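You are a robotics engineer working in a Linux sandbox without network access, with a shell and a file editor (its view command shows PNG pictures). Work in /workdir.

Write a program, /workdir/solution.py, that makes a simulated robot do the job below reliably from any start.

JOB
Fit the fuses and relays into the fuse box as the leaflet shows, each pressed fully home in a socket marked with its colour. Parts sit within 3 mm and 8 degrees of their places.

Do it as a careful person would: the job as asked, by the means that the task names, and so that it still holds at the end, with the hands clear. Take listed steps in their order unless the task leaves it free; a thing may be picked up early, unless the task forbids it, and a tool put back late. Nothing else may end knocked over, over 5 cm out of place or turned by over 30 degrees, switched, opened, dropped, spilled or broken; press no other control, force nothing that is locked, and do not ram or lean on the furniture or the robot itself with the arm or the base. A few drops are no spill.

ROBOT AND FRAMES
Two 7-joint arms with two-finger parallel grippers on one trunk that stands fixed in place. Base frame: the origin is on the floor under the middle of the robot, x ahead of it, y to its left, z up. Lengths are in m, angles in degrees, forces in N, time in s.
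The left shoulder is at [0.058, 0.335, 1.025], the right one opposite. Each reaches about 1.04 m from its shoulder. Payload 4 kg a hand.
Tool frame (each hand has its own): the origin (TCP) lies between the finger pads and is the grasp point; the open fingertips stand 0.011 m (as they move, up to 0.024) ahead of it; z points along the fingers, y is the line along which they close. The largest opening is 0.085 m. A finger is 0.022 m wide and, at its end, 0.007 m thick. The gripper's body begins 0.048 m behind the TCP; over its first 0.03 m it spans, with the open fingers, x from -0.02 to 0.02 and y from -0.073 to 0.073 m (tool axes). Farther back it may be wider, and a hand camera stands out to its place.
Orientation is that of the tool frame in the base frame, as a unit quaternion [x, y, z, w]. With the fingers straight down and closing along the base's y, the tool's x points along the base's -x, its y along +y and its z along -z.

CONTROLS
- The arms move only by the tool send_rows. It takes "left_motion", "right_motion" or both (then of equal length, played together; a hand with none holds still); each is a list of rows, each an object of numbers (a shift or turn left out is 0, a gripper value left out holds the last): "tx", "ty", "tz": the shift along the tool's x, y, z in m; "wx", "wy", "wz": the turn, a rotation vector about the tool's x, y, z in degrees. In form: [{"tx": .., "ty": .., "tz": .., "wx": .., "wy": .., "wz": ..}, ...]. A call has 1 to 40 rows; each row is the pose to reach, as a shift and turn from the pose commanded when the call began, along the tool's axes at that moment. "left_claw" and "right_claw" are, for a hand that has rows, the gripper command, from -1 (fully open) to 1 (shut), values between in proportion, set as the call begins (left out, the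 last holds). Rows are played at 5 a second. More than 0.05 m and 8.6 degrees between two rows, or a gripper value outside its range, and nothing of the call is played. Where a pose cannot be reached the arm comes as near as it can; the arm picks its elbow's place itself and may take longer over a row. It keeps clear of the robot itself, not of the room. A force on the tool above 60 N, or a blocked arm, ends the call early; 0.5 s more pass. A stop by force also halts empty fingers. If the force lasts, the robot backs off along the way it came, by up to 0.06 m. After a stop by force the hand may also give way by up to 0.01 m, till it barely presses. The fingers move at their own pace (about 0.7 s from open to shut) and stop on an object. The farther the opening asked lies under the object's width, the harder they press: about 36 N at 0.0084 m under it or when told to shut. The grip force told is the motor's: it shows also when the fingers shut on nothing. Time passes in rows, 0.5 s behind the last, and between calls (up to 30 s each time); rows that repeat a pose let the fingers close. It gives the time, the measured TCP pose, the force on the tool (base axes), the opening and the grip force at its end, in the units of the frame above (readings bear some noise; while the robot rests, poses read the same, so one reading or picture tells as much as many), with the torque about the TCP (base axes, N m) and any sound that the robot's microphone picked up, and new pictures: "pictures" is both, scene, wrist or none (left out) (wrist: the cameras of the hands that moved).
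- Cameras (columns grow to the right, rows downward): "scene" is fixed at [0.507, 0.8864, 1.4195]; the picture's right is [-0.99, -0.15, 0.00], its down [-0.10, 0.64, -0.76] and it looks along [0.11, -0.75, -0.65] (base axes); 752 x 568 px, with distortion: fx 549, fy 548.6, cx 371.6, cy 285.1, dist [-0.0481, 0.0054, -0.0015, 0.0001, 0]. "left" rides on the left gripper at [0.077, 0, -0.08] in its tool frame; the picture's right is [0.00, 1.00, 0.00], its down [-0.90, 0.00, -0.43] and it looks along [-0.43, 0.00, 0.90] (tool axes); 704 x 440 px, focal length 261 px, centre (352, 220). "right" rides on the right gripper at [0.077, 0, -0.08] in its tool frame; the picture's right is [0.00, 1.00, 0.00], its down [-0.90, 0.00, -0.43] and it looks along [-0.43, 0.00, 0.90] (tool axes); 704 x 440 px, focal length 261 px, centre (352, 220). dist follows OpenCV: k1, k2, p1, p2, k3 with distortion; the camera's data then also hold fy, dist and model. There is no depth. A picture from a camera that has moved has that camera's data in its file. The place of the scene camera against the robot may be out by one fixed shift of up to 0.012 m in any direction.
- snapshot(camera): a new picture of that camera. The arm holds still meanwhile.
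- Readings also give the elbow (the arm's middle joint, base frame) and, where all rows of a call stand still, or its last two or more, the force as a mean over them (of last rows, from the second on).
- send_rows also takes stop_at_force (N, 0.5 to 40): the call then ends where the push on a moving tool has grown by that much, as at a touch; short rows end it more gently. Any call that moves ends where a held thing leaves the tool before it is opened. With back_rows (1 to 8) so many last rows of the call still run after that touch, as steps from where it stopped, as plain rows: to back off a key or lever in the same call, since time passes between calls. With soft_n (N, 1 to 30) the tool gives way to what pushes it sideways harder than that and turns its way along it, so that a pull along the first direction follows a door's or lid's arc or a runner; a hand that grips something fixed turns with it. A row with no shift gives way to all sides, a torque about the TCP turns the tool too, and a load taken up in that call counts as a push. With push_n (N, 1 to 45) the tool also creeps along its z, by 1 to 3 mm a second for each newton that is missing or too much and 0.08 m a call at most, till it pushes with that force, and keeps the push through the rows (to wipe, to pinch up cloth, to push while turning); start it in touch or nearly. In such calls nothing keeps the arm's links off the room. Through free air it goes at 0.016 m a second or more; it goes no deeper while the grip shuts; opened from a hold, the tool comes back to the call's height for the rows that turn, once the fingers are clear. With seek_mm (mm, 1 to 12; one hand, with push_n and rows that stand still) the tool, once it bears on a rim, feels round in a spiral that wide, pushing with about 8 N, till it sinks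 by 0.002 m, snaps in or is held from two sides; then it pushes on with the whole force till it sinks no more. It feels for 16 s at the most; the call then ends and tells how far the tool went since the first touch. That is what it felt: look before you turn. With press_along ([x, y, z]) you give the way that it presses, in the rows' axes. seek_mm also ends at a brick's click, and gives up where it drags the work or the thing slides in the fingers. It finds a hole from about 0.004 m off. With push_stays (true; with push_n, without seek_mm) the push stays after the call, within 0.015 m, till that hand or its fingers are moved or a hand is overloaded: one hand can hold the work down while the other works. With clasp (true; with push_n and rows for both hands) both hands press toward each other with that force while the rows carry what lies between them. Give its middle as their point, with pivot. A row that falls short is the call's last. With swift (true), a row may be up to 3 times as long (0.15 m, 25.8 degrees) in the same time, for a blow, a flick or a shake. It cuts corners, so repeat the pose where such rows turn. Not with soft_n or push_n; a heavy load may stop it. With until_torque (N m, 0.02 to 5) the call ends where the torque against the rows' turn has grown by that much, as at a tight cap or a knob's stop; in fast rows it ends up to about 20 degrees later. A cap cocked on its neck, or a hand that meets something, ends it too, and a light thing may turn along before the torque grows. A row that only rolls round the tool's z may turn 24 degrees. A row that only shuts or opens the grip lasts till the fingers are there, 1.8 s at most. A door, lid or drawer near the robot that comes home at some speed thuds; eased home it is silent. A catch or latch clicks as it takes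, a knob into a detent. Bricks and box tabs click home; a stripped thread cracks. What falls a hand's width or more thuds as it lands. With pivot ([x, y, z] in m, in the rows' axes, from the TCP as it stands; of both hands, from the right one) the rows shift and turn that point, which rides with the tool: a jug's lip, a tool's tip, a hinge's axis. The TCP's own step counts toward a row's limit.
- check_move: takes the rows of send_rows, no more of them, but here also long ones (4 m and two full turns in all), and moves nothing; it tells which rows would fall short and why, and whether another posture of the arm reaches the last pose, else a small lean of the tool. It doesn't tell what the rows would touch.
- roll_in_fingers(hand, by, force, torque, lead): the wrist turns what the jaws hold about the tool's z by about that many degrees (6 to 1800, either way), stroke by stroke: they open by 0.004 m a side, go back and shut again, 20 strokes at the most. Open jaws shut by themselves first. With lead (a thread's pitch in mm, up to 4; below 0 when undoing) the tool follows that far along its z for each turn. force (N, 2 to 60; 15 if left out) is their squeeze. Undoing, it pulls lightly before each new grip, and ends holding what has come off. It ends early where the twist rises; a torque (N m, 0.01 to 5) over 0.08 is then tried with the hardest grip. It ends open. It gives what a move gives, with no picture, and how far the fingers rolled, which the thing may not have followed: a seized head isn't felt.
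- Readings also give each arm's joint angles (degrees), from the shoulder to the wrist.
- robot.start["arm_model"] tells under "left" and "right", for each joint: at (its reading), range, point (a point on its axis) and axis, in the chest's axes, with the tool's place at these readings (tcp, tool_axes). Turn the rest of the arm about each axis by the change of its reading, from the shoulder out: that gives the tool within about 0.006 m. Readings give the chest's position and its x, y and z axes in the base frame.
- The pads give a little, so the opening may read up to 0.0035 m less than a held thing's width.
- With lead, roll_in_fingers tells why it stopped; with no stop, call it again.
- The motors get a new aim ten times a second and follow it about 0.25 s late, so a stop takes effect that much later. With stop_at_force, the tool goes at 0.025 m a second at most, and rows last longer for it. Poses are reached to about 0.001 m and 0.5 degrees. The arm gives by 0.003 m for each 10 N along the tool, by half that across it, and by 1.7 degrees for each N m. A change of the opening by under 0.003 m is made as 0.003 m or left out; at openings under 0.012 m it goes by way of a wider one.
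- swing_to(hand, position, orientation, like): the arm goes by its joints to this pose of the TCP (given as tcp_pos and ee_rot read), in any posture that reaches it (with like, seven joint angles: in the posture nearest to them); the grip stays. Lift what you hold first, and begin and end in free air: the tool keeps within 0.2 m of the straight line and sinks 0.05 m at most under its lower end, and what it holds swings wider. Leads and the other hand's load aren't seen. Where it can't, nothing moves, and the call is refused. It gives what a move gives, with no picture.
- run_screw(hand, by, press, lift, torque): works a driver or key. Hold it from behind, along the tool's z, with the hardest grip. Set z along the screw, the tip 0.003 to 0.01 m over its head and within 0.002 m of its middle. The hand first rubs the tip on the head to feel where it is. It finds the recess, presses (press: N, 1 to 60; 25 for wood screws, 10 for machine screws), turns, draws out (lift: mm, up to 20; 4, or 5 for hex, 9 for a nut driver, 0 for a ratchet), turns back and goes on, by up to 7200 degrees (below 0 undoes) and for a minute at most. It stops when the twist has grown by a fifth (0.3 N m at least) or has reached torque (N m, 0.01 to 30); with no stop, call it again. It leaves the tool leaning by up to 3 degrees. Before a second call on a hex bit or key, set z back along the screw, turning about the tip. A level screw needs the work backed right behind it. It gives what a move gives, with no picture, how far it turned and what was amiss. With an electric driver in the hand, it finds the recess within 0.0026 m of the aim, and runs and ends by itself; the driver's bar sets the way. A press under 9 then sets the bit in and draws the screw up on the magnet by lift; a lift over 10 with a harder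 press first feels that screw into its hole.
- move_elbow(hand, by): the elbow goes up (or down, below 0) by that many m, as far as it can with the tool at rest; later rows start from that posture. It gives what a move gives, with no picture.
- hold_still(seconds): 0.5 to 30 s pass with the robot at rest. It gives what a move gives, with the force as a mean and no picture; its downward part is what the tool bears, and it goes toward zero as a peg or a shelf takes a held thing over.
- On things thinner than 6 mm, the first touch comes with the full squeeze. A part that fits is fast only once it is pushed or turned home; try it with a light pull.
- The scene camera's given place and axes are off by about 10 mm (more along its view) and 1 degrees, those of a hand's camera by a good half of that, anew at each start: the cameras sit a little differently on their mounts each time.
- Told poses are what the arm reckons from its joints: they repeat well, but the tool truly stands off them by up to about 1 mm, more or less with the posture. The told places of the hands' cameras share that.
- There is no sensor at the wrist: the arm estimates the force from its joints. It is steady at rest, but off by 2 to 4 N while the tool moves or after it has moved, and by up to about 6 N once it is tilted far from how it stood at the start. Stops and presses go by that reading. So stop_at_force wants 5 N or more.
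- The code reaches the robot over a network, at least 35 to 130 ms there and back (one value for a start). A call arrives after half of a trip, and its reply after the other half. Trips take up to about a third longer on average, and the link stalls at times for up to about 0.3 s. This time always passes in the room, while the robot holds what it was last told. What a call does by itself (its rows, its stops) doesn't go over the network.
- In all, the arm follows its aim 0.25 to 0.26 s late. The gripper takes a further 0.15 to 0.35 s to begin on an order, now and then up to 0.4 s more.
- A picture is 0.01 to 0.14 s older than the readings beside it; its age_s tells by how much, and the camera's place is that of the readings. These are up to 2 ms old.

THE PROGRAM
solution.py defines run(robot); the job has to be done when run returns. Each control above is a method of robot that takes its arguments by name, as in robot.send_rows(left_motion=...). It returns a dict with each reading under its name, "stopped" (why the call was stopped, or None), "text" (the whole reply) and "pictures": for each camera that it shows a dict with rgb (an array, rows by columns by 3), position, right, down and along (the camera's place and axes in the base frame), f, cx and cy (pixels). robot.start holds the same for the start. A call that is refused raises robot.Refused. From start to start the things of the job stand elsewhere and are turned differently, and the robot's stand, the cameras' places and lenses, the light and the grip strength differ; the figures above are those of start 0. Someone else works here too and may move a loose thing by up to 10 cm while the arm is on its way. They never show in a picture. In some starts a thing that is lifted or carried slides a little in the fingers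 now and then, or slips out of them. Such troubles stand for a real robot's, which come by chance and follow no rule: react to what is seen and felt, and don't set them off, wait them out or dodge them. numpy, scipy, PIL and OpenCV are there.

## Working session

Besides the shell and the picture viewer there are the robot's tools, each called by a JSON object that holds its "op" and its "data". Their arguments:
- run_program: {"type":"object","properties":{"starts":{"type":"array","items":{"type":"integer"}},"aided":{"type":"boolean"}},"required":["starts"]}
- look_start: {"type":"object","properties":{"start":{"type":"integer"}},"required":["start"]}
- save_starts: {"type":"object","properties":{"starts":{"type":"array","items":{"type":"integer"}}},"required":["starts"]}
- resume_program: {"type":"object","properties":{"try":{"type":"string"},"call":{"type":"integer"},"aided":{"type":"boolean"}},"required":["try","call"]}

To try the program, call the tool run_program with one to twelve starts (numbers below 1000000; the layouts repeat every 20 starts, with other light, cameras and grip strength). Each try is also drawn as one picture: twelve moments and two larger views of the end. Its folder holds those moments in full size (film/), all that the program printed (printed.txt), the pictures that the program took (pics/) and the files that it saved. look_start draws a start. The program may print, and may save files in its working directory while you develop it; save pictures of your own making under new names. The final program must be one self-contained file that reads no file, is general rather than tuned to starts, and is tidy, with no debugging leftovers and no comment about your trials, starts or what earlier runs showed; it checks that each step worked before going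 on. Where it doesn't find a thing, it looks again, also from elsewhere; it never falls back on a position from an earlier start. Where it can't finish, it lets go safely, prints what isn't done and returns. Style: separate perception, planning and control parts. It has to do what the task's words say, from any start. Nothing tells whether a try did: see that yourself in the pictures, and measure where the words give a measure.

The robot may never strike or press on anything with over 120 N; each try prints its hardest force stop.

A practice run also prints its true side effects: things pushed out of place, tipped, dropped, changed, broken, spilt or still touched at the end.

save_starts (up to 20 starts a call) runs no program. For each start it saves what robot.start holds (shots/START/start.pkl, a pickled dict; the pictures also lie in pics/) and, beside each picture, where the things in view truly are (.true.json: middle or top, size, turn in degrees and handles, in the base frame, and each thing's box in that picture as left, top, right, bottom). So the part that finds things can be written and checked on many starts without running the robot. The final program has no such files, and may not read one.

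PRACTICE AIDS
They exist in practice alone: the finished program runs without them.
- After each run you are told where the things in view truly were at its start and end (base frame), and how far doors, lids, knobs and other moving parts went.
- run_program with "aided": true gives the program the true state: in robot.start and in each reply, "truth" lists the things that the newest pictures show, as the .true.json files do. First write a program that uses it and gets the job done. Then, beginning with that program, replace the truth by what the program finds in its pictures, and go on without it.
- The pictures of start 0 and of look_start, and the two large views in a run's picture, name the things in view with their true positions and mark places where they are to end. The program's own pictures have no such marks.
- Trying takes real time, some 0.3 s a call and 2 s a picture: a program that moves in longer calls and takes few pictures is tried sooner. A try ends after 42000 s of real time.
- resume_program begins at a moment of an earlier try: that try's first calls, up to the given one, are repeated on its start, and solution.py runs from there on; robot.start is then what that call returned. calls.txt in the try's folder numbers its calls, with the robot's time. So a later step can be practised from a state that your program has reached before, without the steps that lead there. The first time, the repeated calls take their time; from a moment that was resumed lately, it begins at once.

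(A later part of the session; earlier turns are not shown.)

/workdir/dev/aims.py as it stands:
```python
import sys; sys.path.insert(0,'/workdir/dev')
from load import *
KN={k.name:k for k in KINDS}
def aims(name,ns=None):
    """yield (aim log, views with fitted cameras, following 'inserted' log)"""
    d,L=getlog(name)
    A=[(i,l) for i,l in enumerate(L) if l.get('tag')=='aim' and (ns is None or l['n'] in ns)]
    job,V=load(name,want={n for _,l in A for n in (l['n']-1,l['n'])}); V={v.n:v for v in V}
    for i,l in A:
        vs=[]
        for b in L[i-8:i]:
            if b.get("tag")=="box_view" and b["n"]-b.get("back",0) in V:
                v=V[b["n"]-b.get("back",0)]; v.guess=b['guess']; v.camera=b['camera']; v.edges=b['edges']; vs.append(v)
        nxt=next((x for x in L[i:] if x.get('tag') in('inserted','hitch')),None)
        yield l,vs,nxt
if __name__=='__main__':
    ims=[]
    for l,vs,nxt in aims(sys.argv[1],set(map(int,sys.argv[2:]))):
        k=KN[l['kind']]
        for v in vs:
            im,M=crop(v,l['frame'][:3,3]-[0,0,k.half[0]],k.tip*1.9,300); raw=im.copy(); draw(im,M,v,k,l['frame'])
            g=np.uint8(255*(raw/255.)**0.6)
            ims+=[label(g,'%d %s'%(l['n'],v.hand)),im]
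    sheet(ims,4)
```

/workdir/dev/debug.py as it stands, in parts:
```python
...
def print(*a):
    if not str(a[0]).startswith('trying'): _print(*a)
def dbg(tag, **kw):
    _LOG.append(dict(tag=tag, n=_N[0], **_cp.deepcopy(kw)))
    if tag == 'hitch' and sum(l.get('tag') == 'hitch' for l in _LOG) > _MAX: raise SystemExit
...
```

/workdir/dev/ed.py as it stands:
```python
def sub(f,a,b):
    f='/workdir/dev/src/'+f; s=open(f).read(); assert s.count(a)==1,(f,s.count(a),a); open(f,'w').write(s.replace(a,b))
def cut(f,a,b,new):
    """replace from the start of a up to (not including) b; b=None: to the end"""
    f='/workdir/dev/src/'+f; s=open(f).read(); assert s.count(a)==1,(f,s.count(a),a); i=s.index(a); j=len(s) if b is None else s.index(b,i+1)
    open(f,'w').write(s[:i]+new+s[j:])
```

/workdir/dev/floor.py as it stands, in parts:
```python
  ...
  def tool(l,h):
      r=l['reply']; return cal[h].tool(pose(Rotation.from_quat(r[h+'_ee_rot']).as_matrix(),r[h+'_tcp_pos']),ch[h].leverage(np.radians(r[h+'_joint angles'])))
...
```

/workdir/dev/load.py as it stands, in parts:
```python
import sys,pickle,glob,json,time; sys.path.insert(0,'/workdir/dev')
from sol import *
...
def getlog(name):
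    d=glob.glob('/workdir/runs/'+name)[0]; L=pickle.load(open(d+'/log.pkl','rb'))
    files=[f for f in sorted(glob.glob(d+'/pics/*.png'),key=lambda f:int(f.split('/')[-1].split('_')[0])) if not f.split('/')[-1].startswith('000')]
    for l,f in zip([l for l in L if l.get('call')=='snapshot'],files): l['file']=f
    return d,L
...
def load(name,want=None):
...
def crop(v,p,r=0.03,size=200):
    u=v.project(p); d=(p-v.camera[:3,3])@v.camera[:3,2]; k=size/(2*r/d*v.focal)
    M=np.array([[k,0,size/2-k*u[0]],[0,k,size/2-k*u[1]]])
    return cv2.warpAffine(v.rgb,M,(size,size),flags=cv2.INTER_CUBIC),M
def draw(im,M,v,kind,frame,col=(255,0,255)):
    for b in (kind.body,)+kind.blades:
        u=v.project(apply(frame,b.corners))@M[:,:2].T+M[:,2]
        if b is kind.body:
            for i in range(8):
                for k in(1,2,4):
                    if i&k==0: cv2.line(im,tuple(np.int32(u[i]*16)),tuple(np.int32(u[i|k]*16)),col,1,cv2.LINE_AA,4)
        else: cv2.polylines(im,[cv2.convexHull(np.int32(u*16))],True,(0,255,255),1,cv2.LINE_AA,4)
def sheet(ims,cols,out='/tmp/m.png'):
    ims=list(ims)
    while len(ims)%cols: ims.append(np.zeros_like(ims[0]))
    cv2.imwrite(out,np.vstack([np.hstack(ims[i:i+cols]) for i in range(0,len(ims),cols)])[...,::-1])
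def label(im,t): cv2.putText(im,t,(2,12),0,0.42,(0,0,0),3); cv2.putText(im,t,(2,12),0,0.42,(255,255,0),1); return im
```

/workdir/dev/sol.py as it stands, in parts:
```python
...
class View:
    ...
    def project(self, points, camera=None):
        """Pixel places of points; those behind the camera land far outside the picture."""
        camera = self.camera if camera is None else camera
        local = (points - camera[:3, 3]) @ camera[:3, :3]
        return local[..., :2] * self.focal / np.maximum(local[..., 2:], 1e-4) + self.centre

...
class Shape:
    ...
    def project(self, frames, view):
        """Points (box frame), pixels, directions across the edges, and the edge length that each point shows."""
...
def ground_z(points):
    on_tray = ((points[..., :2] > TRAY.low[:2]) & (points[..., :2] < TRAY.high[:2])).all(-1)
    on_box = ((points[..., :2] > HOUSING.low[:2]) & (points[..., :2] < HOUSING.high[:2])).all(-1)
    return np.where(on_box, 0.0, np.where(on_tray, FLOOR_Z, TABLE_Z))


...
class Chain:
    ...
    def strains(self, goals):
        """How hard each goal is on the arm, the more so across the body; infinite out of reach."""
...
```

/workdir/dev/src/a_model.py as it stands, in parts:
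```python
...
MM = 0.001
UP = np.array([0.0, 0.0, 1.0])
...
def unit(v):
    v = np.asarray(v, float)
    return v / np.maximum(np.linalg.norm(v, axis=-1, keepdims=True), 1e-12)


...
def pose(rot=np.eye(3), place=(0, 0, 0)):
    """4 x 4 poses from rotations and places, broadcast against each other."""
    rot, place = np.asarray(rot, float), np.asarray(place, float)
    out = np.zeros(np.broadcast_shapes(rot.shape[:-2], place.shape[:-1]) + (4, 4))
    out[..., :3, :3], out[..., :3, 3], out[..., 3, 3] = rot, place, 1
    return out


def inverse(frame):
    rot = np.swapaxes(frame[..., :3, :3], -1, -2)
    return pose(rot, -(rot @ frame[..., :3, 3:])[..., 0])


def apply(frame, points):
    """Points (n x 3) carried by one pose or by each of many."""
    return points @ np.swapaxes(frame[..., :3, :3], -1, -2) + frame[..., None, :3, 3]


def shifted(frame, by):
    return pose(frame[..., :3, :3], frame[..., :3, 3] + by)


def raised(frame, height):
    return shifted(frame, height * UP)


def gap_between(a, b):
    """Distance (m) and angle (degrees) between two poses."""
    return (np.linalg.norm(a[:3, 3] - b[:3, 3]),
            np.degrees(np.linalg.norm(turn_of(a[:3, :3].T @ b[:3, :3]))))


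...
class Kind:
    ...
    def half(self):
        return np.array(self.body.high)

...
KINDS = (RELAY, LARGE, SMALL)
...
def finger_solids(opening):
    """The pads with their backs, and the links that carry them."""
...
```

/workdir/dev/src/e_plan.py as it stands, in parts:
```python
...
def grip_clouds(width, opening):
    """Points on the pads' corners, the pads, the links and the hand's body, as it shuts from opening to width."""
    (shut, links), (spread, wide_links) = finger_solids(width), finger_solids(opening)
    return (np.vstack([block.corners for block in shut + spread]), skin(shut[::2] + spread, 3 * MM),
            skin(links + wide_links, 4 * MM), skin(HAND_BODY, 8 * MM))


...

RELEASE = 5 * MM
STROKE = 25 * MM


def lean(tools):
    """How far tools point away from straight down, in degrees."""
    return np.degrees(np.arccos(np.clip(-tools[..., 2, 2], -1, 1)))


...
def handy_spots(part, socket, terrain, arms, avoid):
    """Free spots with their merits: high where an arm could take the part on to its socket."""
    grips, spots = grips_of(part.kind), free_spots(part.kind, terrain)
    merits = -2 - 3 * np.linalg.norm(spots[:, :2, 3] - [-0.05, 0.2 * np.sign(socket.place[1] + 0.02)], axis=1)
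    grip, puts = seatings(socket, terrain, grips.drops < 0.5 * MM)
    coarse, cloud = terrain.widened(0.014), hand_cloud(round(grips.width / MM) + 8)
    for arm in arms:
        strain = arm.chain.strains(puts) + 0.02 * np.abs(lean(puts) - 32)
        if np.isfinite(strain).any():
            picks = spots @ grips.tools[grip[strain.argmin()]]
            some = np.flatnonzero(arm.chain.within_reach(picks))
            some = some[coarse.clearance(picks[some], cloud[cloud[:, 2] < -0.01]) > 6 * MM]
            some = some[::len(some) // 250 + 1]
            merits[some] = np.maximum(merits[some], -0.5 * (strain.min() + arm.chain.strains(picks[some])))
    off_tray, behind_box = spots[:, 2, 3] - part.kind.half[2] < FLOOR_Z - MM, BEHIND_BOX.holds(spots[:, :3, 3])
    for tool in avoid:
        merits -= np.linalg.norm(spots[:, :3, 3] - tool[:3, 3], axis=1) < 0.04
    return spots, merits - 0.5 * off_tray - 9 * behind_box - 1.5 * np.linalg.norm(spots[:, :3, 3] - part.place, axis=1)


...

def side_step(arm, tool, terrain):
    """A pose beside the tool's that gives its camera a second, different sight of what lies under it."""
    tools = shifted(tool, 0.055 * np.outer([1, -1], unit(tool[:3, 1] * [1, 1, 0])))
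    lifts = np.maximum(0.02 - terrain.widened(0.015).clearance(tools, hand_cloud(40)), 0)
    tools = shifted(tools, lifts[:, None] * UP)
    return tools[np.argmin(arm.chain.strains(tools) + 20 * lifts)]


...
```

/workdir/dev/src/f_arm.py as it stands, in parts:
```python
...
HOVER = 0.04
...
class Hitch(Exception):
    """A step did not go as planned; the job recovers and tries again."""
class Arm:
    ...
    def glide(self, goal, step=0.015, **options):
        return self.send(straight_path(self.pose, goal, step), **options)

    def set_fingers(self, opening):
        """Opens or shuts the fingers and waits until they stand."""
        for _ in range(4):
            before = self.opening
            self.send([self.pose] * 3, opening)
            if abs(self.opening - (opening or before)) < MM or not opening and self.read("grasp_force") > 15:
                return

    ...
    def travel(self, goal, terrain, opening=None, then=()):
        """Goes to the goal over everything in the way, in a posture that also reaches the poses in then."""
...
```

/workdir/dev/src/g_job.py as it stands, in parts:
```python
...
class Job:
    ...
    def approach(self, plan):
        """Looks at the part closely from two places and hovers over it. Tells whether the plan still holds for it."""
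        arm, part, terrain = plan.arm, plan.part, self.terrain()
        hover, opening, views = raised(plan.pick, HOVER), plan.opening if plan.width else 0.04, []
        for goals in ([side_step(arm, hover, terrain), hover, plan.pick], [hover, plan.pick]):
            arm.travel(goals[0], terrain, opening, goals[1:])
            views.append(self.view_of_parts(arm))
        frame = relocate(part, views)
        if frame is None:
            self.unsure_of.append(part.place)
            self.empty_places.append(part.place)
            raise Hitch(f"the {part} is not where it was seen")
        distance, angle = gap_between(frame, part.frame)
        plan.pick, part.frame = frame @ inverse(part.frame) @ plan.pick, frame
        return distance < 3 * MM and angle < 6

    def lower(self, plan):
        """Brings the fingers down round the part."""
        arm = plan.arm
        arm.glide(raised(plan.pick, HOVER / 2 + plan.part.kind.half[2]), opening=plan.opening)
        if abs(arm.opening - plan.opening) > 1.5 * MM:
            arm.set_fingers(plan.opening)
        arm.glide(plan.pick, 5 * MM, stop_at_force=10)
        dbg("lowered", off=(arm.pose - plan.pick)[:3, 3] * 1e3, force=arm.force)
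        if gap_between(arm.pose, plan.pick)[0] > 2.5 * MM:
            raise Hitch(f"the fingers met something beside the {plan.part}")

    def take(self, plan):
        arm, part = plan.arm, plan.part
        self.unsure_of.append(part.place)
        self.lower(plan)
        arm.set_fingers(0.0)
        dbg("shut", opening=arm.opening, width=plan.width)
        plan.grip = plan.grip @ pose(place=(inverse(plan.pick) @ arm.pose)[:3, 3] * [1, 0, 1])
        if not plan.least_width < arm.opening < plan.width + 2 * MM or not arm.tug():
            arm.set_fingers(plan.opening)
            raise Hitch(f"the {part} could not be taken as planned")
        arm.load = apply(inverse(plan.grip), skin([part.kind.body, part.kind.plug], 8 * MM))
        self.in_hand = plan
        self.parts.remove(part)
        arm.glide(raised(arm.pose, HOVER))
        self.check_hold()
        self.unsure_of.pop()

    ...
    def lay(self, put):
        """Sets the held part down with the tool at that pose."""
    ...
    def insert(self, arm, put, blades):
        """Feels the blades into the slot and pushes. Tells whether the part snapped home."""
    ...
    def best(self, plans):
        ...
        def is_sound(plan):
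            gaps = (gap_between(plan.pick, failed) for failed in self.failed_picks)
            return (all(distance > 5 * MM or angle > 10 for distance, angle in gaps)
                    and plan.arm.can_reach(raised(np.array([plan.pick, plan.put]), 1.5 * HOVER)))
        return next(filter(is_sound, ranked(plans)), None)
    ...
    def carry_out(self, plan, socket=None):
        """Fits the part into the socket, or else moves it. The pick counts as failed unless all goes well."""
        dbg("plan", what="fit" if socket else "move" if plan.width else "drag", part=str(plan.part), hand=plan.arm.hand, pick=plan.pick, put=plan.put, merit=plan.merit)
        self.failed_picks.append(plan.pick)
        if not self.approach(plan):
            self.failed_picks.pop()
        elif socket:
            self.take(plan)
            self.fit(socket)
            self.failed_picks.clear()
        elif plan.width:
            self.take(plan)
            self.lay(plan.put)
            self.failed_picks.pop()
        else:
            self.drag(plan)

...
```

```bash
cd /workdir && export OMP_NUM_THREADS=1; cat > /tmp/e.py <<'E'
import sys; sys.path.insert(0,'/workdir/dev')
from ed import *
sub('e_plan.py','''def side_step(arm, tool, terrain):''','''def off_ground(tool, width):
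    """The tool pose, raised if need be so that the pads do not scrape on the ground as they shut to that width."""
    corners = apply(tool, grip_clouds(width, width)[0])
    return raised(tool, max(PAD_GAP - np.min(corners[:, 2] - ground_z(corners)), 0))


def withdrawn(tool, distance):
    """The tool pose drawn back upward in the plane of its pads."""
    return shifted(tool, distance * unit(UP - tool[2, 1] * tool[:3, 1]))


def side_step(arm, tool, terrain):''')
sub('e_plan.py','''RELEASE = 5 * MM
''','''RELEASE = 5 * MM
PAD_GAP = 1.4 * MM
''')
sub('e_plan.py','''        strain = arm.chain.strains(puts) + 0.02 * np.abs(lean(puts) - 32)
''','''        strain = np.maximum(arm.chain.strains(puts), arm.chain.strains(raised(puts, HEADROOM))) + 0.02 * np.abs(lean(puts) - 32)
''')
sub('e_plan.py','''STROKE = 25 * MM
''','''STROKE = 25 * MM
HEADROOM = 60 * MM
''')
sub('g_job.py','''raised(np.array([plan.pick, plan.put]), 1.5 * HOVER)''','''raised(np.array([plan.pick, plan.put]), HEADROOM)''')
sub('g_job.py','''hover, opening, views = raised(plan.pick, HOVER),''','''hover, opening, views = withdrawn(plan.pick, HOVER),''')
cut('g_job.py','''    def lower(self, plan):''','''        if not plan.least_width < arm.opening''','''    def lower(self, plan):
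        """Brings the fingers down round the part."""
        arm, goal = plan.arm, off_ground(plan.pick, plan.width)
        arm.glide(withdrawn(goal, HOVER / 2 + plan.part.kind.half[2]), opening=plan.opening)
        if abs(arm.opening - plan.opening) > 1.5 * MM:
            arm.set_fingers(plan.opening)
        arm.glide(goal, 5 * MM, stop_at_force=10)
        dbg("lowered", off=(arm.pose - goal)[:3, 3] * 1e3, force=arm.force)
        if gap_between(arm.pose, goal)[0] > 2.5 * MM:
            raise Hitch(f"the fingers met something beside the {plan.part}")

    def take(self, plan):
        arm, part = plan.arm, plan.part
        self.unsure_of.append(part.place)
        self.lower(plan)
        arm.set_fingers(0.0)
        dbg("shut", opening=arm.opening, width=plan.width)
        miss = pose(place=(inverse(plan.pick) @ arm.pose)[:3, 3] * [1, 0, 1])
        plan.pick, plan.put, plan.grip = plan.pick @ miss, plan.put @ miss, plan.grip @ miss
''')
sub('g_job.py','''        arm, part = plan.arm, plan.part
        arm.travel(raised(put, HOVER)''','''        arm, part, put = plan.arm, plan.part, off_ground(put, plan.width)
        arm.travel(raised(put, HOVER)''')
sub('g_job.py','''            self.lay(plan.put)
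            self.failed_picks.pop()
''','''            self.lay(plan.put)
''')
sub('g_job.py','''                arm.glide(raised(arm.pose, HOVER))
        if plan and''','''                arm.glide(withdrawn(arm.pose, HOVER))
        if plan and''')
E
python3 /tmp/e.py; python3 dev/build.py debug; cat > dev/hov2.py <<'E'
"""hover views with the fitted part and the planned pads: hov2.py RUN@n ..."""
import sys; sys.path.insert(0,'/workdir/dev')
from load import *
KN={k.name:k for k in KINDS}; ims=[]
for a in sys.argv[1:]:
    name,n=a.split('@'); n=int(n); d,L=getlog(name)
    h=[l for l in L if l.get('tag')=='hover' and l['n']>=n][0]; p=[l for l in L if l.get('tag')=='plan' and l['n']<h['n']][-1]
    w=[l for l in L if l.get('tag')=='shut' and l['n']>h['n']][0]['width']
    ns=[l['n'] for l in L if l.get('call')=='snapshot' and l['n']<=h['n']][-2:]+[[l['n'] for l in L if l.get('call')=='snapshot' and l['n']>h['n']][1]]
    job,V=load(name,want=set(ns)); print(a,h['kind'],h['colour'],h['frame'][:3,3]*1e3,h['frame'][:3,:3].T.round(2).tolist(),'%.2f'%h['share'])
    for i,v in enumerate(V):
        im,M=crop(v,h['frame'][:3,3],0.045,260)
        if i==1: ims.append(im.copy())
        if i<2: draw(im,M,v,KN[h['kind']],h['frame'])
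        if i==1:
            for b in finger_solids(w+0.008)[0]:
                u=v.project(apply(p['pick'],b.corners))@M[:,:2].T+M[:,2]; cv2.polylines(im,[cv2.convexHull(np.int32(u*16))],True,(0,255,0),1,cv2.LINE_AA,4)
        ims.append(label(im,a[9:]))
sheet(ims,8 if len(ims)>12 else 4)
E
python3 dev/hov2.py 018_start105@316 015_start17@943 018_start110@108 018_start110@825 018_start105@367 018_start105@344
```

```text
2393 lines
018_start105@316 large fuse red [-103.4 -252.7  -34.5] [[-0.27, -0.96, -0.0], [0.96, -0.27, 0.0], [-0.0, -0.0, 1.0]] 0.64
015_start17@943 large fuse blue [-112.4 -377.5  -34.5] [[-0.3, 0.95, -0.0], [-0.95, -0.3, -0.0], [-0.0, 0.0, 1.0]] 0.75
018_start110@108 relay purple [-137.8 -319.5  -25.1] [[-0.06, 1.0, 0.0], [-1.0, -0.06, 0.0], [0.0, -0.0, 1.0]] 0.74
018_start110@825 fuse yellow [ 85.4 407.  -36.5] [[-0.84, -0.54, -0.0], [0.54, -0.84, -0.0], [-0.0, -0.0, 1.0]] 0.69
018_start105@367 large fuse red [  69.7 -317.6  -31.9] [[1.0, -0.0, 0.02], [-0.0, -1.0, 0.0], [0.02, -0.0, -1.0]] 0.72
018_start105@344 large fuse red [-102.1 -253.4  -34.5] [[-0.05, -1.0, -0.0], [1.0, -0.05, 0.0], [-0.0, -0.0, 1.0]] 0.66
```

View /tmp/m.png

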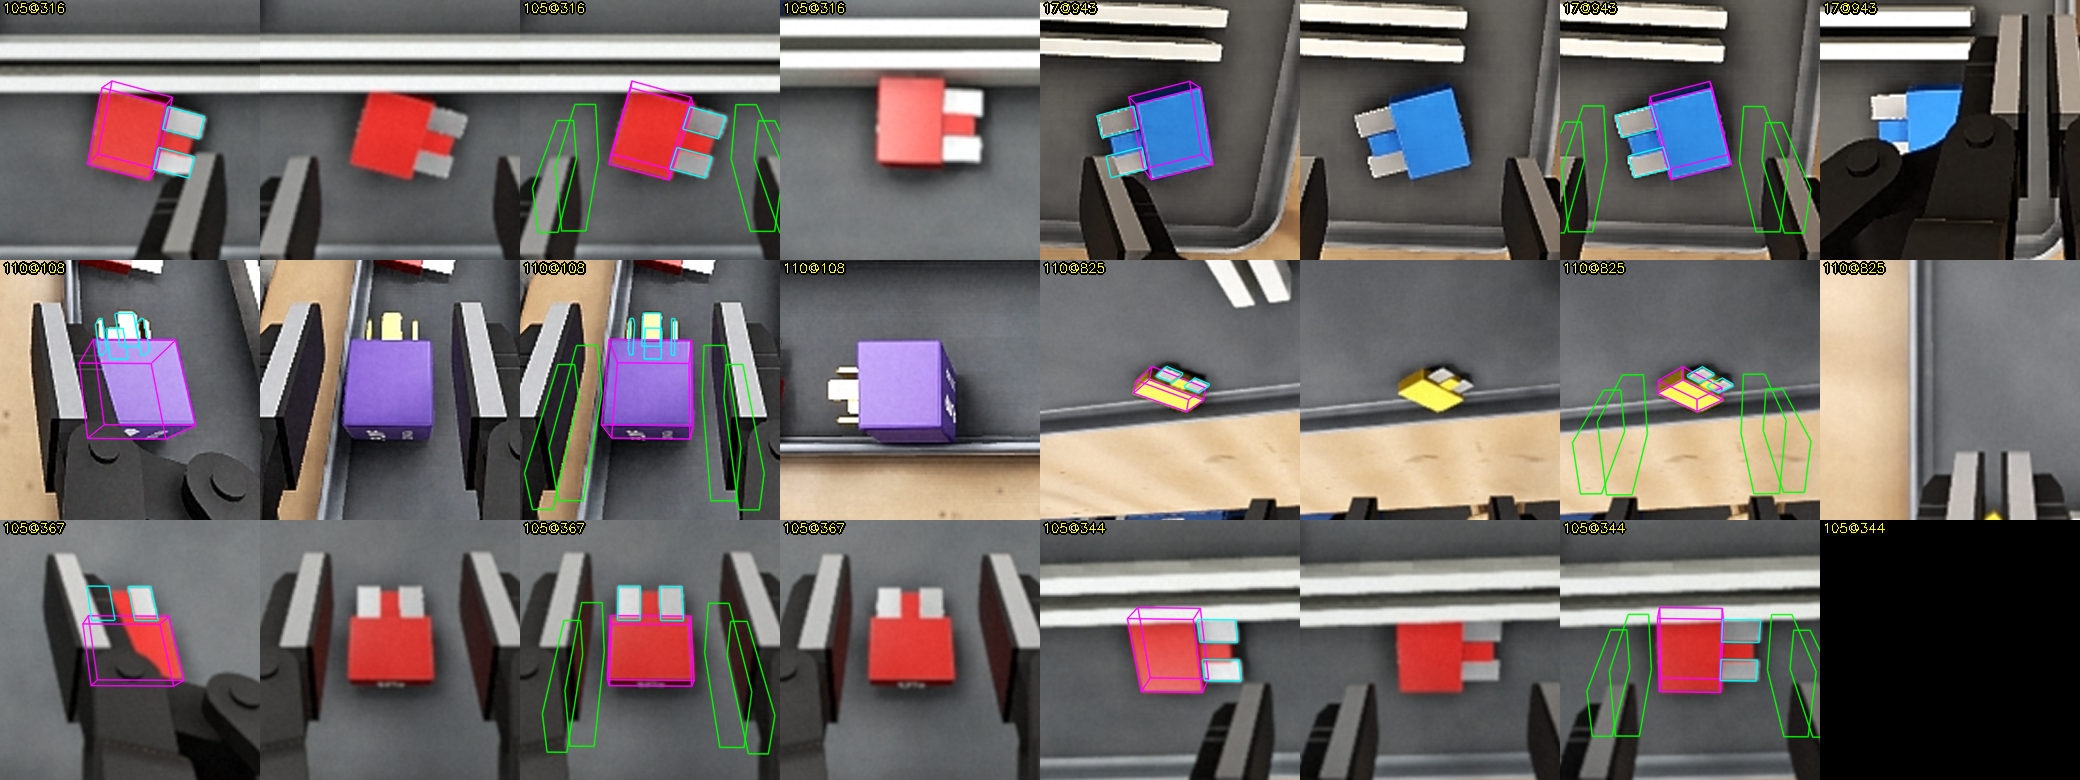

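```bash
cd /workdir && export OMP_NUM_THREADS=1; f(){ python3 dev/show.py $1 $2 $3 | grep -v -e check -e snap| sed -E 's/ q \[[^]]*\]//' | cut -c1-250; }; f 018_start105 323 328; f 018_start105 361 375;  f 018_start105 800 812; python3 dev/aims.py 018_start105 804
```

```text
323 send_ r 3 t 428.8 [ 579.3 -137.4  793.1] F [ 0.1 -0.3  0.3] w 47.3 {'right_claw': -0.12}  
324 send_ r 6 t 430.6 [ 579.1 -137.9  768.2] F [ 0.2  0.9 -0.5] w 47.3 {'stop_at_force': 10}  
   # lowered {'off': '[ 0.  -0.2 -0.2]', 'force': '[ 0.2  0.9 -0.5]'}
325 send_ r 3 t 432.4 [ 580.1 -134.   777.6] F [-1.7  2.7 13.3] w 23.5 {'right_claw': 1.0}  
   # shut {'opening': 0.0235, 'width': np.float64(0.0396)}
326 send_ r 3 t 433.6 [ 580.1 -134.2  777.6] F [-0.5  3.1  5.7] w 23.5 {}  
   # note {'text': 'tug-0.0'}
327 send_ r 2 t 434.6 [ 580.3 -134.2  777.5] F [-3.3  2.3 14.4] w 23.5 {}  
328 send_ r 3 t 436.9 [ 580.5 -134.   777.6] F [ 0.4 -1.  -0.9] w 48.0 {'right_claw': -0.12}  
   # hitch {'why': 'the red large fuse could not be taken as planned'}
361 send_ r 4 t 482.1 [ 765.  -198.4  807.8] F [-1.  -0.6 -1.3] w 42.9 {}  
   # plan {'what': 'fit', 'part': 'red large fuse', 'hand': 'right', 'pick': 'T[  56.7 -319.1  -18. ]', 'put': 'T[  1.9 -72.7  37.6]', 'merit': np.float64(0.5069)}
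363 send_ r 16 t 486.2 [ 745.1 -143.7  805.3] F [-0.2  3.5 -2.4] w 36.1 {'right_claw': 0.15}  
366 send_ r 4 t 487.9 [ 745.4 -198.2  805.1] F [ 0.   2.  -2.6] w 36.1 {'right_claw': 0.15}  
   # hover {'kind': 'large fuse', 'colour': 'red', 'old': 'T[  70.3 -319.2  -34.5]', 'frame': 'T[  69.7 -317.6  -31.9]', 'share': np.float64(0.7196), 'moved': '[3.  1.4]', 'paint': '(0.7283852+0.023169452j)'}
   # plan {'what': 'fit', 'part': 'red large fuse', 'hand': 'right', 'pick': 'T[  54.5 -317.6  -18.2]', 'put': 'T[  1.9 -70.3  39. ]', 'merit': np.float64(0.6878)}
369 send_ r 4 t 489.9 [ 743.7 -141.2  804.3] F [-0.3  2.8 -2.5] w 36.1 {'right_claw': 0.15}  
372 send_ r 4 t 491.6 [ 743.3 -197.5  804.8] F [ 1.1  3.1 -2.3] w 36.1 {'right_claw': 0.15}  
   # hover {'kind': 'large fuse', 'colour': 'red', 'old': 'T[  69.7 -317.6  -31.9]', 'frame': 'T[  70.3 -317.8  -34.5]', 'share': np.float64(0.7488), 'moved': '[2.6 1.4]', 'paint': '(0.68875676+0.023551572j)'}
374 send_ r 3 t 493.1 [ 743.2 -196.8  786.9] F [ 0.9  2.5 -2.3] w 36.1 {'right_claw': 0.15}  
375 send_ r 6 t 494.9 [ 744.4 -197.4  766.1] F [-1.1  2.6  4. ] w 36.1 {'stop_at_force': 10}  
   # lowered {'off': '[ 0.3 -0.3  3.6]', 'force': '[-1.1  2.6  4. ]'}
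   # hitch {'why': 'the fingers met something beside the red large fuse'}
800 send_ l 3 t 1088.5 [640.  134.2 829. ] F [-1.8 -1.  -2.2] w 19.1 {}  
802 send_ r 15 t 1092.6 [640.5  25.4 871.2] F [-0.5  1.  -0.9] w 85.1 {'right_claw': -1.0}  
   # box_view {'hand': 'left', 'guess': 'T[-49.7 122.7  78.6]', 'camera': 'T[-49.5 122.8  78.7]', 'edges': '197', 'back': '1'}
   # learn {'hand': 'left', 'state': '[ 0.  0. -0.  0.  0. -0.  0.  0. -0. -0.  0.  0. -0.  0. -0.  0.  0.  0. -0.]', 'guessed': 'T[-690.5 -122.2 -780. ]'}
   # box_view {'hand': 'right', 'guess': 'T[ -52.3 -130.1  199.6]', 'camera': 'T[ -51.3 -130.6  199.4]', 'edges': '115', 'back': '0'}
   # learn {'hand': 'right', 'state': '[-0.  0. -0. -0. -0.  0.  0.  0. -0.  0.  0.  0. -0.  0. -0.  0.  0. -0.  0.]', 'guessed': 'T[-690.5 -122.2 -780. ]'}
   # held {'scores': '[18.1 18.1  9.9 19.3 24.8 22.  14.8 16.5]', 'shares': '[0.6 0.6 0.5 0.6 0.7 0.6 0.6 0.6]', 'slid': '[0. 0. 0. 0. 0. 0. 0. 0.]', 'swung': '[ 0.1  0.1  9.2  9.1 15.3 15.4 25.1 22.2]'}
   # aim {'kind': 'fuse', 'guess': 'T[-50.1  -5.4  28.5]', 'frame': 'T[-50.1  -6.5  39.8]', 'share': np.float64(0.7094), 'tool': 'T[-50.2  14.6  45.1]', 'told': 'T[-50.1  14.3  44.7]', 'hand': 'left', 'opening': 0.0191}
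   # hitch {'why': 'the green fuse has moved too far in the fingers'}
805 send_ l 4 t 1094.4 [640.3 134.2 869.5] F [-3.5 -0.2 -2.2] w 19.1 {}  
807 send_ l 32 t 1101.6 [557.9 372.9 806.7] F [-3.7 -1.1 -2.4] w 19.1 {}  
808 send_ l 3 t 1102.8 [557.1 373.7 786.5] F [-1.8 -1.7  0.7] w 19.1 {}  
809 send_ l 7 t 1104.8 [557.3 374.3 766.2] F [-4.3 -1.5 -1.2] w 19.1 {'stop_at_force': 6}  
   # laid {'off': '[ 0.2  0.4 -0.2]', 'force': '[-4.3 -1.5 -1.2]', 'opening': 0.0191}
810 send_ l 3 t 1106.2 [557.2 374.3 766.3] F [-4.2 -1.4 -1.3] w 26.8 {'left_claw': 0.36}  
811 send_ l 4 t 1107.6 [557.8 374.5 806.5] F [-4.5 -2.9 -1.6] w 26.8 {}  
   # note {'text': 'ELBOWl59'}
812 move_ l 0 t 1110.8 [557.  374.3 806. ] F [-3.  -2.9 -1.8] w 26.8 {'hand': 'left', 'by': 0.3}  
```

View /tmp/m.png

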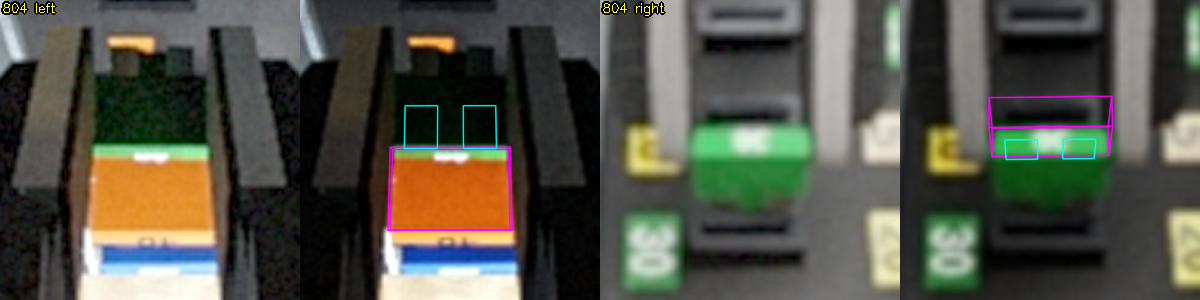

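```bash
cd /workdir && wc -l dev/src/*.py && cat dev/src/a_model.py
```

```text
   332 dev/src/a_model.py
   263 dev/src/b_box.py
   483 dev/src/c_parts.py
   271 dev/src/d_kin.py
   296 dev/src/e_plan.py
   264 dev/src/f_arm.py
   450 dev/src/g_job.py
  2359 total
"""Fit the fuses and relays into the fuse box, in the leaflet's order.

Each part is found with the hand cameras, taken by its edges with the hand held low, stood on its
blades, aimed at its socket while the other hand's camera watches, and pushed until it snaps home.
A part that cannot be taken that way where it lies is first laid down on a free spot of the tray.

The file has four parts: models, perception, planning and control.
"""
import itertools
from dataclasses import dataclass
from functools import cached_property, lru_cache

import cv2
import numpy as np
from scipy.ndimage import gaussian_filter
from scipy.optimize import least_squares, linear_sum_assignment
from scipy.spatial.transform import Rotation

# ======================================================================================
# Models: poses, parts, the box on its tray, the gripper
# ======================================================================================

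MM = 0.001
UP = np.array([0.0, 0.0, 1.0])
HANDS = {"left": 1, "right": -1}
NO_POINTS = np.empty((0, 3))


def unit(v):
    v = np.asarray(v, float)
    return v / np.maximum(np.linalg.norm(v, axis=-1, keepdims=True), 1e-12)


def turn(rotvec):
    """Rotation matrices of rotation vectors (radians), of any leading shape."""
    rotvec = np.asarray(rotvec, float)
    return Rotation.from_rotvec(rotvec.reshape(-1, 3)).as_matrix().reshape(rotvec.shape[:-1] + (3, 3))


def turn_of(rot):
    """Rotation vectors (radians) of rotation matrices."""
    return Rotation.from_matrix(rot.reshape(-1, 3, 3)).as_rotvec().reshape(rot.shape[:-1])


def unwound(turns):
    """Rotation vectors along a path, carried on past half a turn where they would flip."""
    turns = turns.copy()
    for last, this in zip(turns, turns[1:]):
        this[:] = min((this, this - 2 * np.pi * unit(this)), key=lambda twin: np.linalg.norm(twin - last))
    return turns


def about(axis, degrees):
    return turn(np.radians(degrees)[..., None] * np.asarray(axis, float))


def pose(rot=np.eye(3), place=(0, 0, 0)):
    """4 x 4 poses from rotations and places, broadcast against each other."""
    rot, place = np.asarray(rot, float), np.asarray(place, float)
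    out = np.zeros(np.broadcast_shapes(rot.shape[:-2], place.shape[:-1]) + (4, 4))
    out[..., :3, :3], out[..., :3, 3], out[..., 3, 3] = rot, place, 1
    return out


def inverse(frame):
    rot = np.swapaxes(frame[..., :3, :3], -1, -2)
    return pose(rot, -(rot @ frame[..., :3, 3:])[..., 0])


def apply(frame, points):
    """Points (n x 3) carried by one pose or by each of many."""
    return points @ np.swapaxes(frame[..., :3, :3], -1, -2) + frame[..., None, :3, 3]


def shifted(frame, by):
    return pose(frame[..., :3, :3], frame[..., :3, 3] + by)


def raised(frame, height):
    return shifted(frame, height * UP)


def gap_between(a, b):
    """Distance (m) and angle (degrees) between two poses."""
    return (np.linalg.norm(a[:3, 3] - b[:3, 3]),
            np.degrees(np.linalg.norm(turn_of(a[:3, :3].T @ b[:3, :3]))))


def tool_axes(heading, tilt, camera_up=True):
    """Tool leaning from straight down by tilt toward heading (degrees), its camera above or below."""
    down = np.diag([1.0, -1.0, -1.0]) if camera_up else np.diag([-1.0, 1.0, -1.0])
    return about(UP, heading) @ about([0, -1, 0], tilt) @ down


@dataclass(frozen=True)
class Block:
    """A cuboid along the axes of its frame."""
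    low: tuple
    high: tuple

    @classmethod
    def mm(cls, xs, ys, zs):
        spans = np.sort(np.array([xs, ys, zs], float)) * MM
        return cls(tuple(spans[:, 0]), tuple(spans[:, 1]))

    @property
    def corners(self):
        return np.array(list(itertools.product(*zip(self.low, self.high))))

    def holds(self, points, margin=0.0):
        return ((points > np.subtract(self.low, margin)) & (points < np.add(self.high, margin))).all(-1)


@dataclass
class Taper:
    """A solid between two rectangles, with its corners in the order of a block's."""
    corners: np.ndarray

    @classmethod
    def mm(cls, *ends):
        """Each end: half the width along x, the span along y, and z."""
        return cls(MM * np.array([[side * ends[k][0], ends[k][1][j], ends[k][2]]
                                  for side in (-1, 1) for j in (0, 1) for k in (0, 1)]))


def skin(solids, step):
    """Points on the surfaces of blocks and tapers, about step apart."""
    clouds = []
    for solid in solids:
        corners = solid.corners.reshape(2, 2, 2, 3)
        counts = [int(np.linalg.norm(np.diff(corners, axis=a), axis=-1).max() / step) + 2 for a in range(3)]
        shares = np.stack(np.meshgrid(*(np.linspace(0, 1, count) for count in counts)), -1).reshape(-1, 3)
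        shares = shares[((shares == 0) | (shares == 1)).any(1)]
        clouds.append(np.einsum("ni,nj,nk,ijkc->nc", *np.stack([1 - shares.T, shares.T], -1), corners))
    return np.vstack(clouds)


@dataclass(frozen=True)
class Kind:
    """A sort of part. Its frame: origin in the middle of the body, x toward the blades, y across them."""
    name: str
    body: Block
    blades: tuple
    nubs: tuple
    collar: tuple
    turns: int

    @property
    def half(self):
        return np.array(self.body.high)

    @property
    def tip(self):
        return self.blades[0].high[0]

    @property
    def blade_length(self):
        return self.tip - self.half[0]

    @property
    def plug(self):
        """The cuboid round all the blades."""
        corners = np.vstack([b.corners for b in self.blades])
        return Block(tuple(corners.min(0)), tuple(corners.max(0)))

    @property
    def symmetries(self):
        return pose(about([1, 0, 0], np.arange(self.turns) * 360.0 / self.turns))

    def twin_near(self, frame, other):
        """Of the poses that look the same as frame, the one turned least against the other pose."""
        return min(frame @ self.symmetries, key=lambda twin: gap_between(twin, other)[1])


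def fuse_kind(name, half, tip, blade_span, nub_tip, collar):
    x, y, z = half
    return Kind(name, Block.mm((-x, x), (-y, y), (-z, z)),
                tuple(Block.mm((x, tip), np.multiply(s, blade_span), (-0.4, 0.4)) for s in (1, -1)),
                (Block.mm((x, nub_tip), (-blade_span[0], blade_span[0]), (-0.8, 0.8)),),
                tuple(np.multiply(collar, MM)), 2)


SMALL = fuse_kind("fuse", (6.15, 9.5, 2.5), 12.85, (2.1, 7.4), 11.5, (10.5, 4.4, 7.7))
LARGE = fuse_kind("large fuse", (10.7, 14.1, 4.5), 23.4, (3.7, 11.8), 21.0, (15.4, 5.8, 13.4))
RELAY = Kind("relay", Block.mm((-13.1, 13.1), (-13.9, 13.9), (-13.9, 13.9)),
             tuple(Block.mm((13.1, 24.6), *spans) for s in (1, -1)
                   for spans in (((-3.2, 3.2), (7.1 * s, 8.3 * s)), ((7.1 * s, 8.3 * s), (-3.2, 3.2)))),
             (), (14.55 * MM, 14.55 * MM, 12.5 * MM), 4)
KINDS = (RELAY, LARGE, SMALL)


@dataclass(eq=False)
class Socket:
    """A socket in the box frame: origin in the middle of the box's top, x away from the robot, z up.

    It is filled once a part stands in it, and done once that part is known to be home.
    """
    kind: Kind
    colour: str
    place: tuple
    label: tuple
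    step: int
    filled: bool = False
    done: bool = False

    def __str__(self):
        return f"{self.colour} {self.kind.name} (step {self.step})"

    @property
    def seat(self):
        """Pose of a part that is home."""
        blades_down = np.array([[0, 1, 0], [0, 0, -1], [-1, 0, 0]])
        return pose(blades_down, [*self.place, self.kind.collar[2] + self.kind.half[0]])

    @property
    def collar(self):
        (x, y), (hx, hy, top) = self.place, self.kind.collar
        return Block((x - hx, y - hy, 0.0), (x + hx, y + hy, top))

    @property
    def part_block(self):
        """The body of a part that is home."""
        corners = apply(self.seat, self.kind.body.corners)
        return Block(tuple(corners.min(0)), tuple(corners.max(0)))

    @property
    def bright_blocks(self):
        """The label, and the fitted part or else the mouth with its contacts."""
        (x, y, hx, hy), collar = self.label, self.collar
        mouth = Block((*collar.low[:2], collar.high[2]), collar.high)
        return [Block((x - hx, y - hy, 0.0), (x + hx, y + hy, 0.0)), self.part_block if self.filled else mouth]


def box_blocks(sockets):
    """What stands on the box."""
    return [socket.collar for socket in sockets] + [socket.part_block for socket in sockets if socket.filled]


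def leaflet_sockets():
    """The sockets in the leaflet's order, each with its label (middle and half sizes)."""
    rows = [(RELAY, colour, (53.8, y), (33.0, y, hx, hy), 2)
            for colour, y, hx, hy in (("purple", -90, 3.9, 12.0), ("yellow", -30, 4.85, 10.1),
                                      ("green", 30, 4.3, 9.9), ("grey", 90, 4.7, 12.15))]
    rows += [(LARGE, colour, (x, y), (x - 6.05, y + 15.05 * side, 4.75, 7.77), 3)
             for colour, x, y, side in (("red", 1.9, -56.2, 1), ("orange", -48.1, -56.2, 1),
                                        ("orange", 1.9, -86.2, -1), ("blue", -48.1, -86.2, -1))]
    for step, x, colours in ((4, -4.3, "yellow tan green red blue"), (5, -50.4, "green yellow tan blue red")):
        for y, colour in zip(-4.15 + 26.07 * np.arange(5), colours.split()):
            rows.append((SMALL, colour, (x, y), (x - 18.1, y, 4.77, 5.53 if colour == "tan" else 7.8), step))
    return [Socket(kind, colour, tuple(np.multiply(place, MM)), tuple(np.multiply(label, MM)), step)
            for kind, colour, place, label, step in rows]


@dataclass(eq=False)
class Part:
    """A loose part: its pose in the box frame, how well it was seen, and its paint."""
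    kind: Kind
    frame: np.ndarray
    quality: float
    paint: complex
    colour: str = ""

    def __str__(self):
        return f"{self.colour} {self.kind.name}"

    @property
    def place(self):
        return self.frame[:3, 3]

    @property
    def is_on_box(self):
        return OVER_BOX.holds(self.place)

    def stands_in(self, socket):
        """Whether its blades are in the socket."""
        offset = self.place - socket.seat[:3, 3]
        return (np.hypot(*offset[:2]) < 3 * MM and offset[2] < self.kind.blade_length - MM
                and gap_between(self.kind.twin_near(socket.seat, self.frame), self.frame)[1] < 10)

    def overlaps(self, other):
        """Whether the two could not both be where they were seen."""
        for a, b in ((self, other), (other, self)):
            core = np.vstack([0.55 * a.kind.body.corners, np.zeros(3)])
            points = apply(inverse(b.frame) @ a.frame, core)
            if b.kind.body.holds(points).any() or b.kind.plug.holds(points, 2 * MM)[-1]:
                return True
        return False


TABLE_Z, FLOOR_Z = -44 * MM, -39 * MM
TRAY = Block.mm((-159, 180.5), (-419, 419), (-44, -39))
RIMS = [Block.mm(xs, ys, (-44, -31)) for xs, ys in (((-159, -155.6), (-419, 419)), ((177, 180.5), (-419, 419)),
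                                                    ((-159, 180.5), (415.8, 419)), ((-159, 180.5), (-419, -415.8)))]
RAILS = ([Block.mm((x - 2.7, x + 2.7), (184.6, 364.7), (-39, -30)) for x in (40.3, 31.9, -19.6, -28.1, -79.6, -88.2)]
         + [Block.mm((x - 2.7, x + 2.7), (-385, -180), (-39, z))
            for x, z in ((14.7, -25.8), (-10, -25.8), (-72.4, -24.6), (-82.9, -24.6))])
PLATE = Block.mm((-94, 98), (-140, 140), (-39, -31))
HOUSING = Block.mm((-80, 84), (-121.5, 121.5), (-34, 0))
FITTINGS = ([Block.mm((x - 5, x + 5), (y - 5, y + 5), (-34, -28)) for x in (-53, 57) for y in (-130, 130)]
            + [Block.mm((82, 97), (y - 12, y + 12), (-34, -7)) for y in (-60, 60)])
OVER_BOX = Block.mm((-84, 88), (-125, 125), (0, 69))
BEHIND_BOX = Block.mm((84, 200), (-165, 165), (-44, 0))
WORK_AREA = Block.mm((-215, 200), (-680, 680), (-100, 100))

FULL_OPENING = 0.0853
CAMERA_IN_TOOL = pose(np.array([[0, 1, 0], [-0.903, 0, -0.4296], [-0.4296, 0, 0.903]]).T, [0.077, 0, -0.08])
HAND_BODY = [Block.mm((-20, 20), (-40, 40), (-95, -55)), Block.mm((-37, 37), (-22, 22), (-230, -92)),
             Block.mm((-24, 24), (-38, 38), (-230, -92)), Block.mm((-53, -30), (-21, 21), (-119, -80)),
             Block.mm((56, 89), (-21, 21), (-113, -80)), Block.mm((37, 73), (-46, 46), (-180, -120)),
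             Block.mm((-44, 44), (-44, 44), (-350, -230))]


def fingertip_z(opening):
    """How far the fingertips stand ahead of the TCP; the fingers swing on links."""
    return np.sqrt(0.0575 ** 2 - (0.037 - (FULL_OPENING - opening) / 2) ** 2) - 0.033


def finger_solids(opening):
    """The pads with their backs, and the links that carry them."""
    y, z, shut = opening / 2 / MM, fingertip_z(opening) / MM, 1 - opening / FULL_OPENING
    knee_y, knee_z = 62.1 - 6.7 * shut ** 2, 24 * shut - 87.6
    pads, links = [], []
    for s in (1, -1):
        def span(inner, outer):
            return s * inner, s * outer
        pads += [Block.mm((-11, 11), span(y, y + 7), (z - 37.5, z)),
                 Block.mm((-7.5, 7.5), span(y + 7, y + 12.5), (z - 42, z - 5))]
        links += [Taper.mm((13.5, span(y + 7, y + 14), z - 37), (13.5, span(y + 7, y + 31), z - 46)),
                  Taper.mm((13.5, span(y + 13, y + 31), z - 46), (13.5, span(knee_y - 7, knee_y + 8), knee_z)),
                  Taper.mm((17, span(y, y + 13), z - 39), (19.5, span(7, 24), -83)),
                  Block.mm((-14, 14), span(25, knee_y + 7), (-94, knee_z + 6))]
    return pads, links
```

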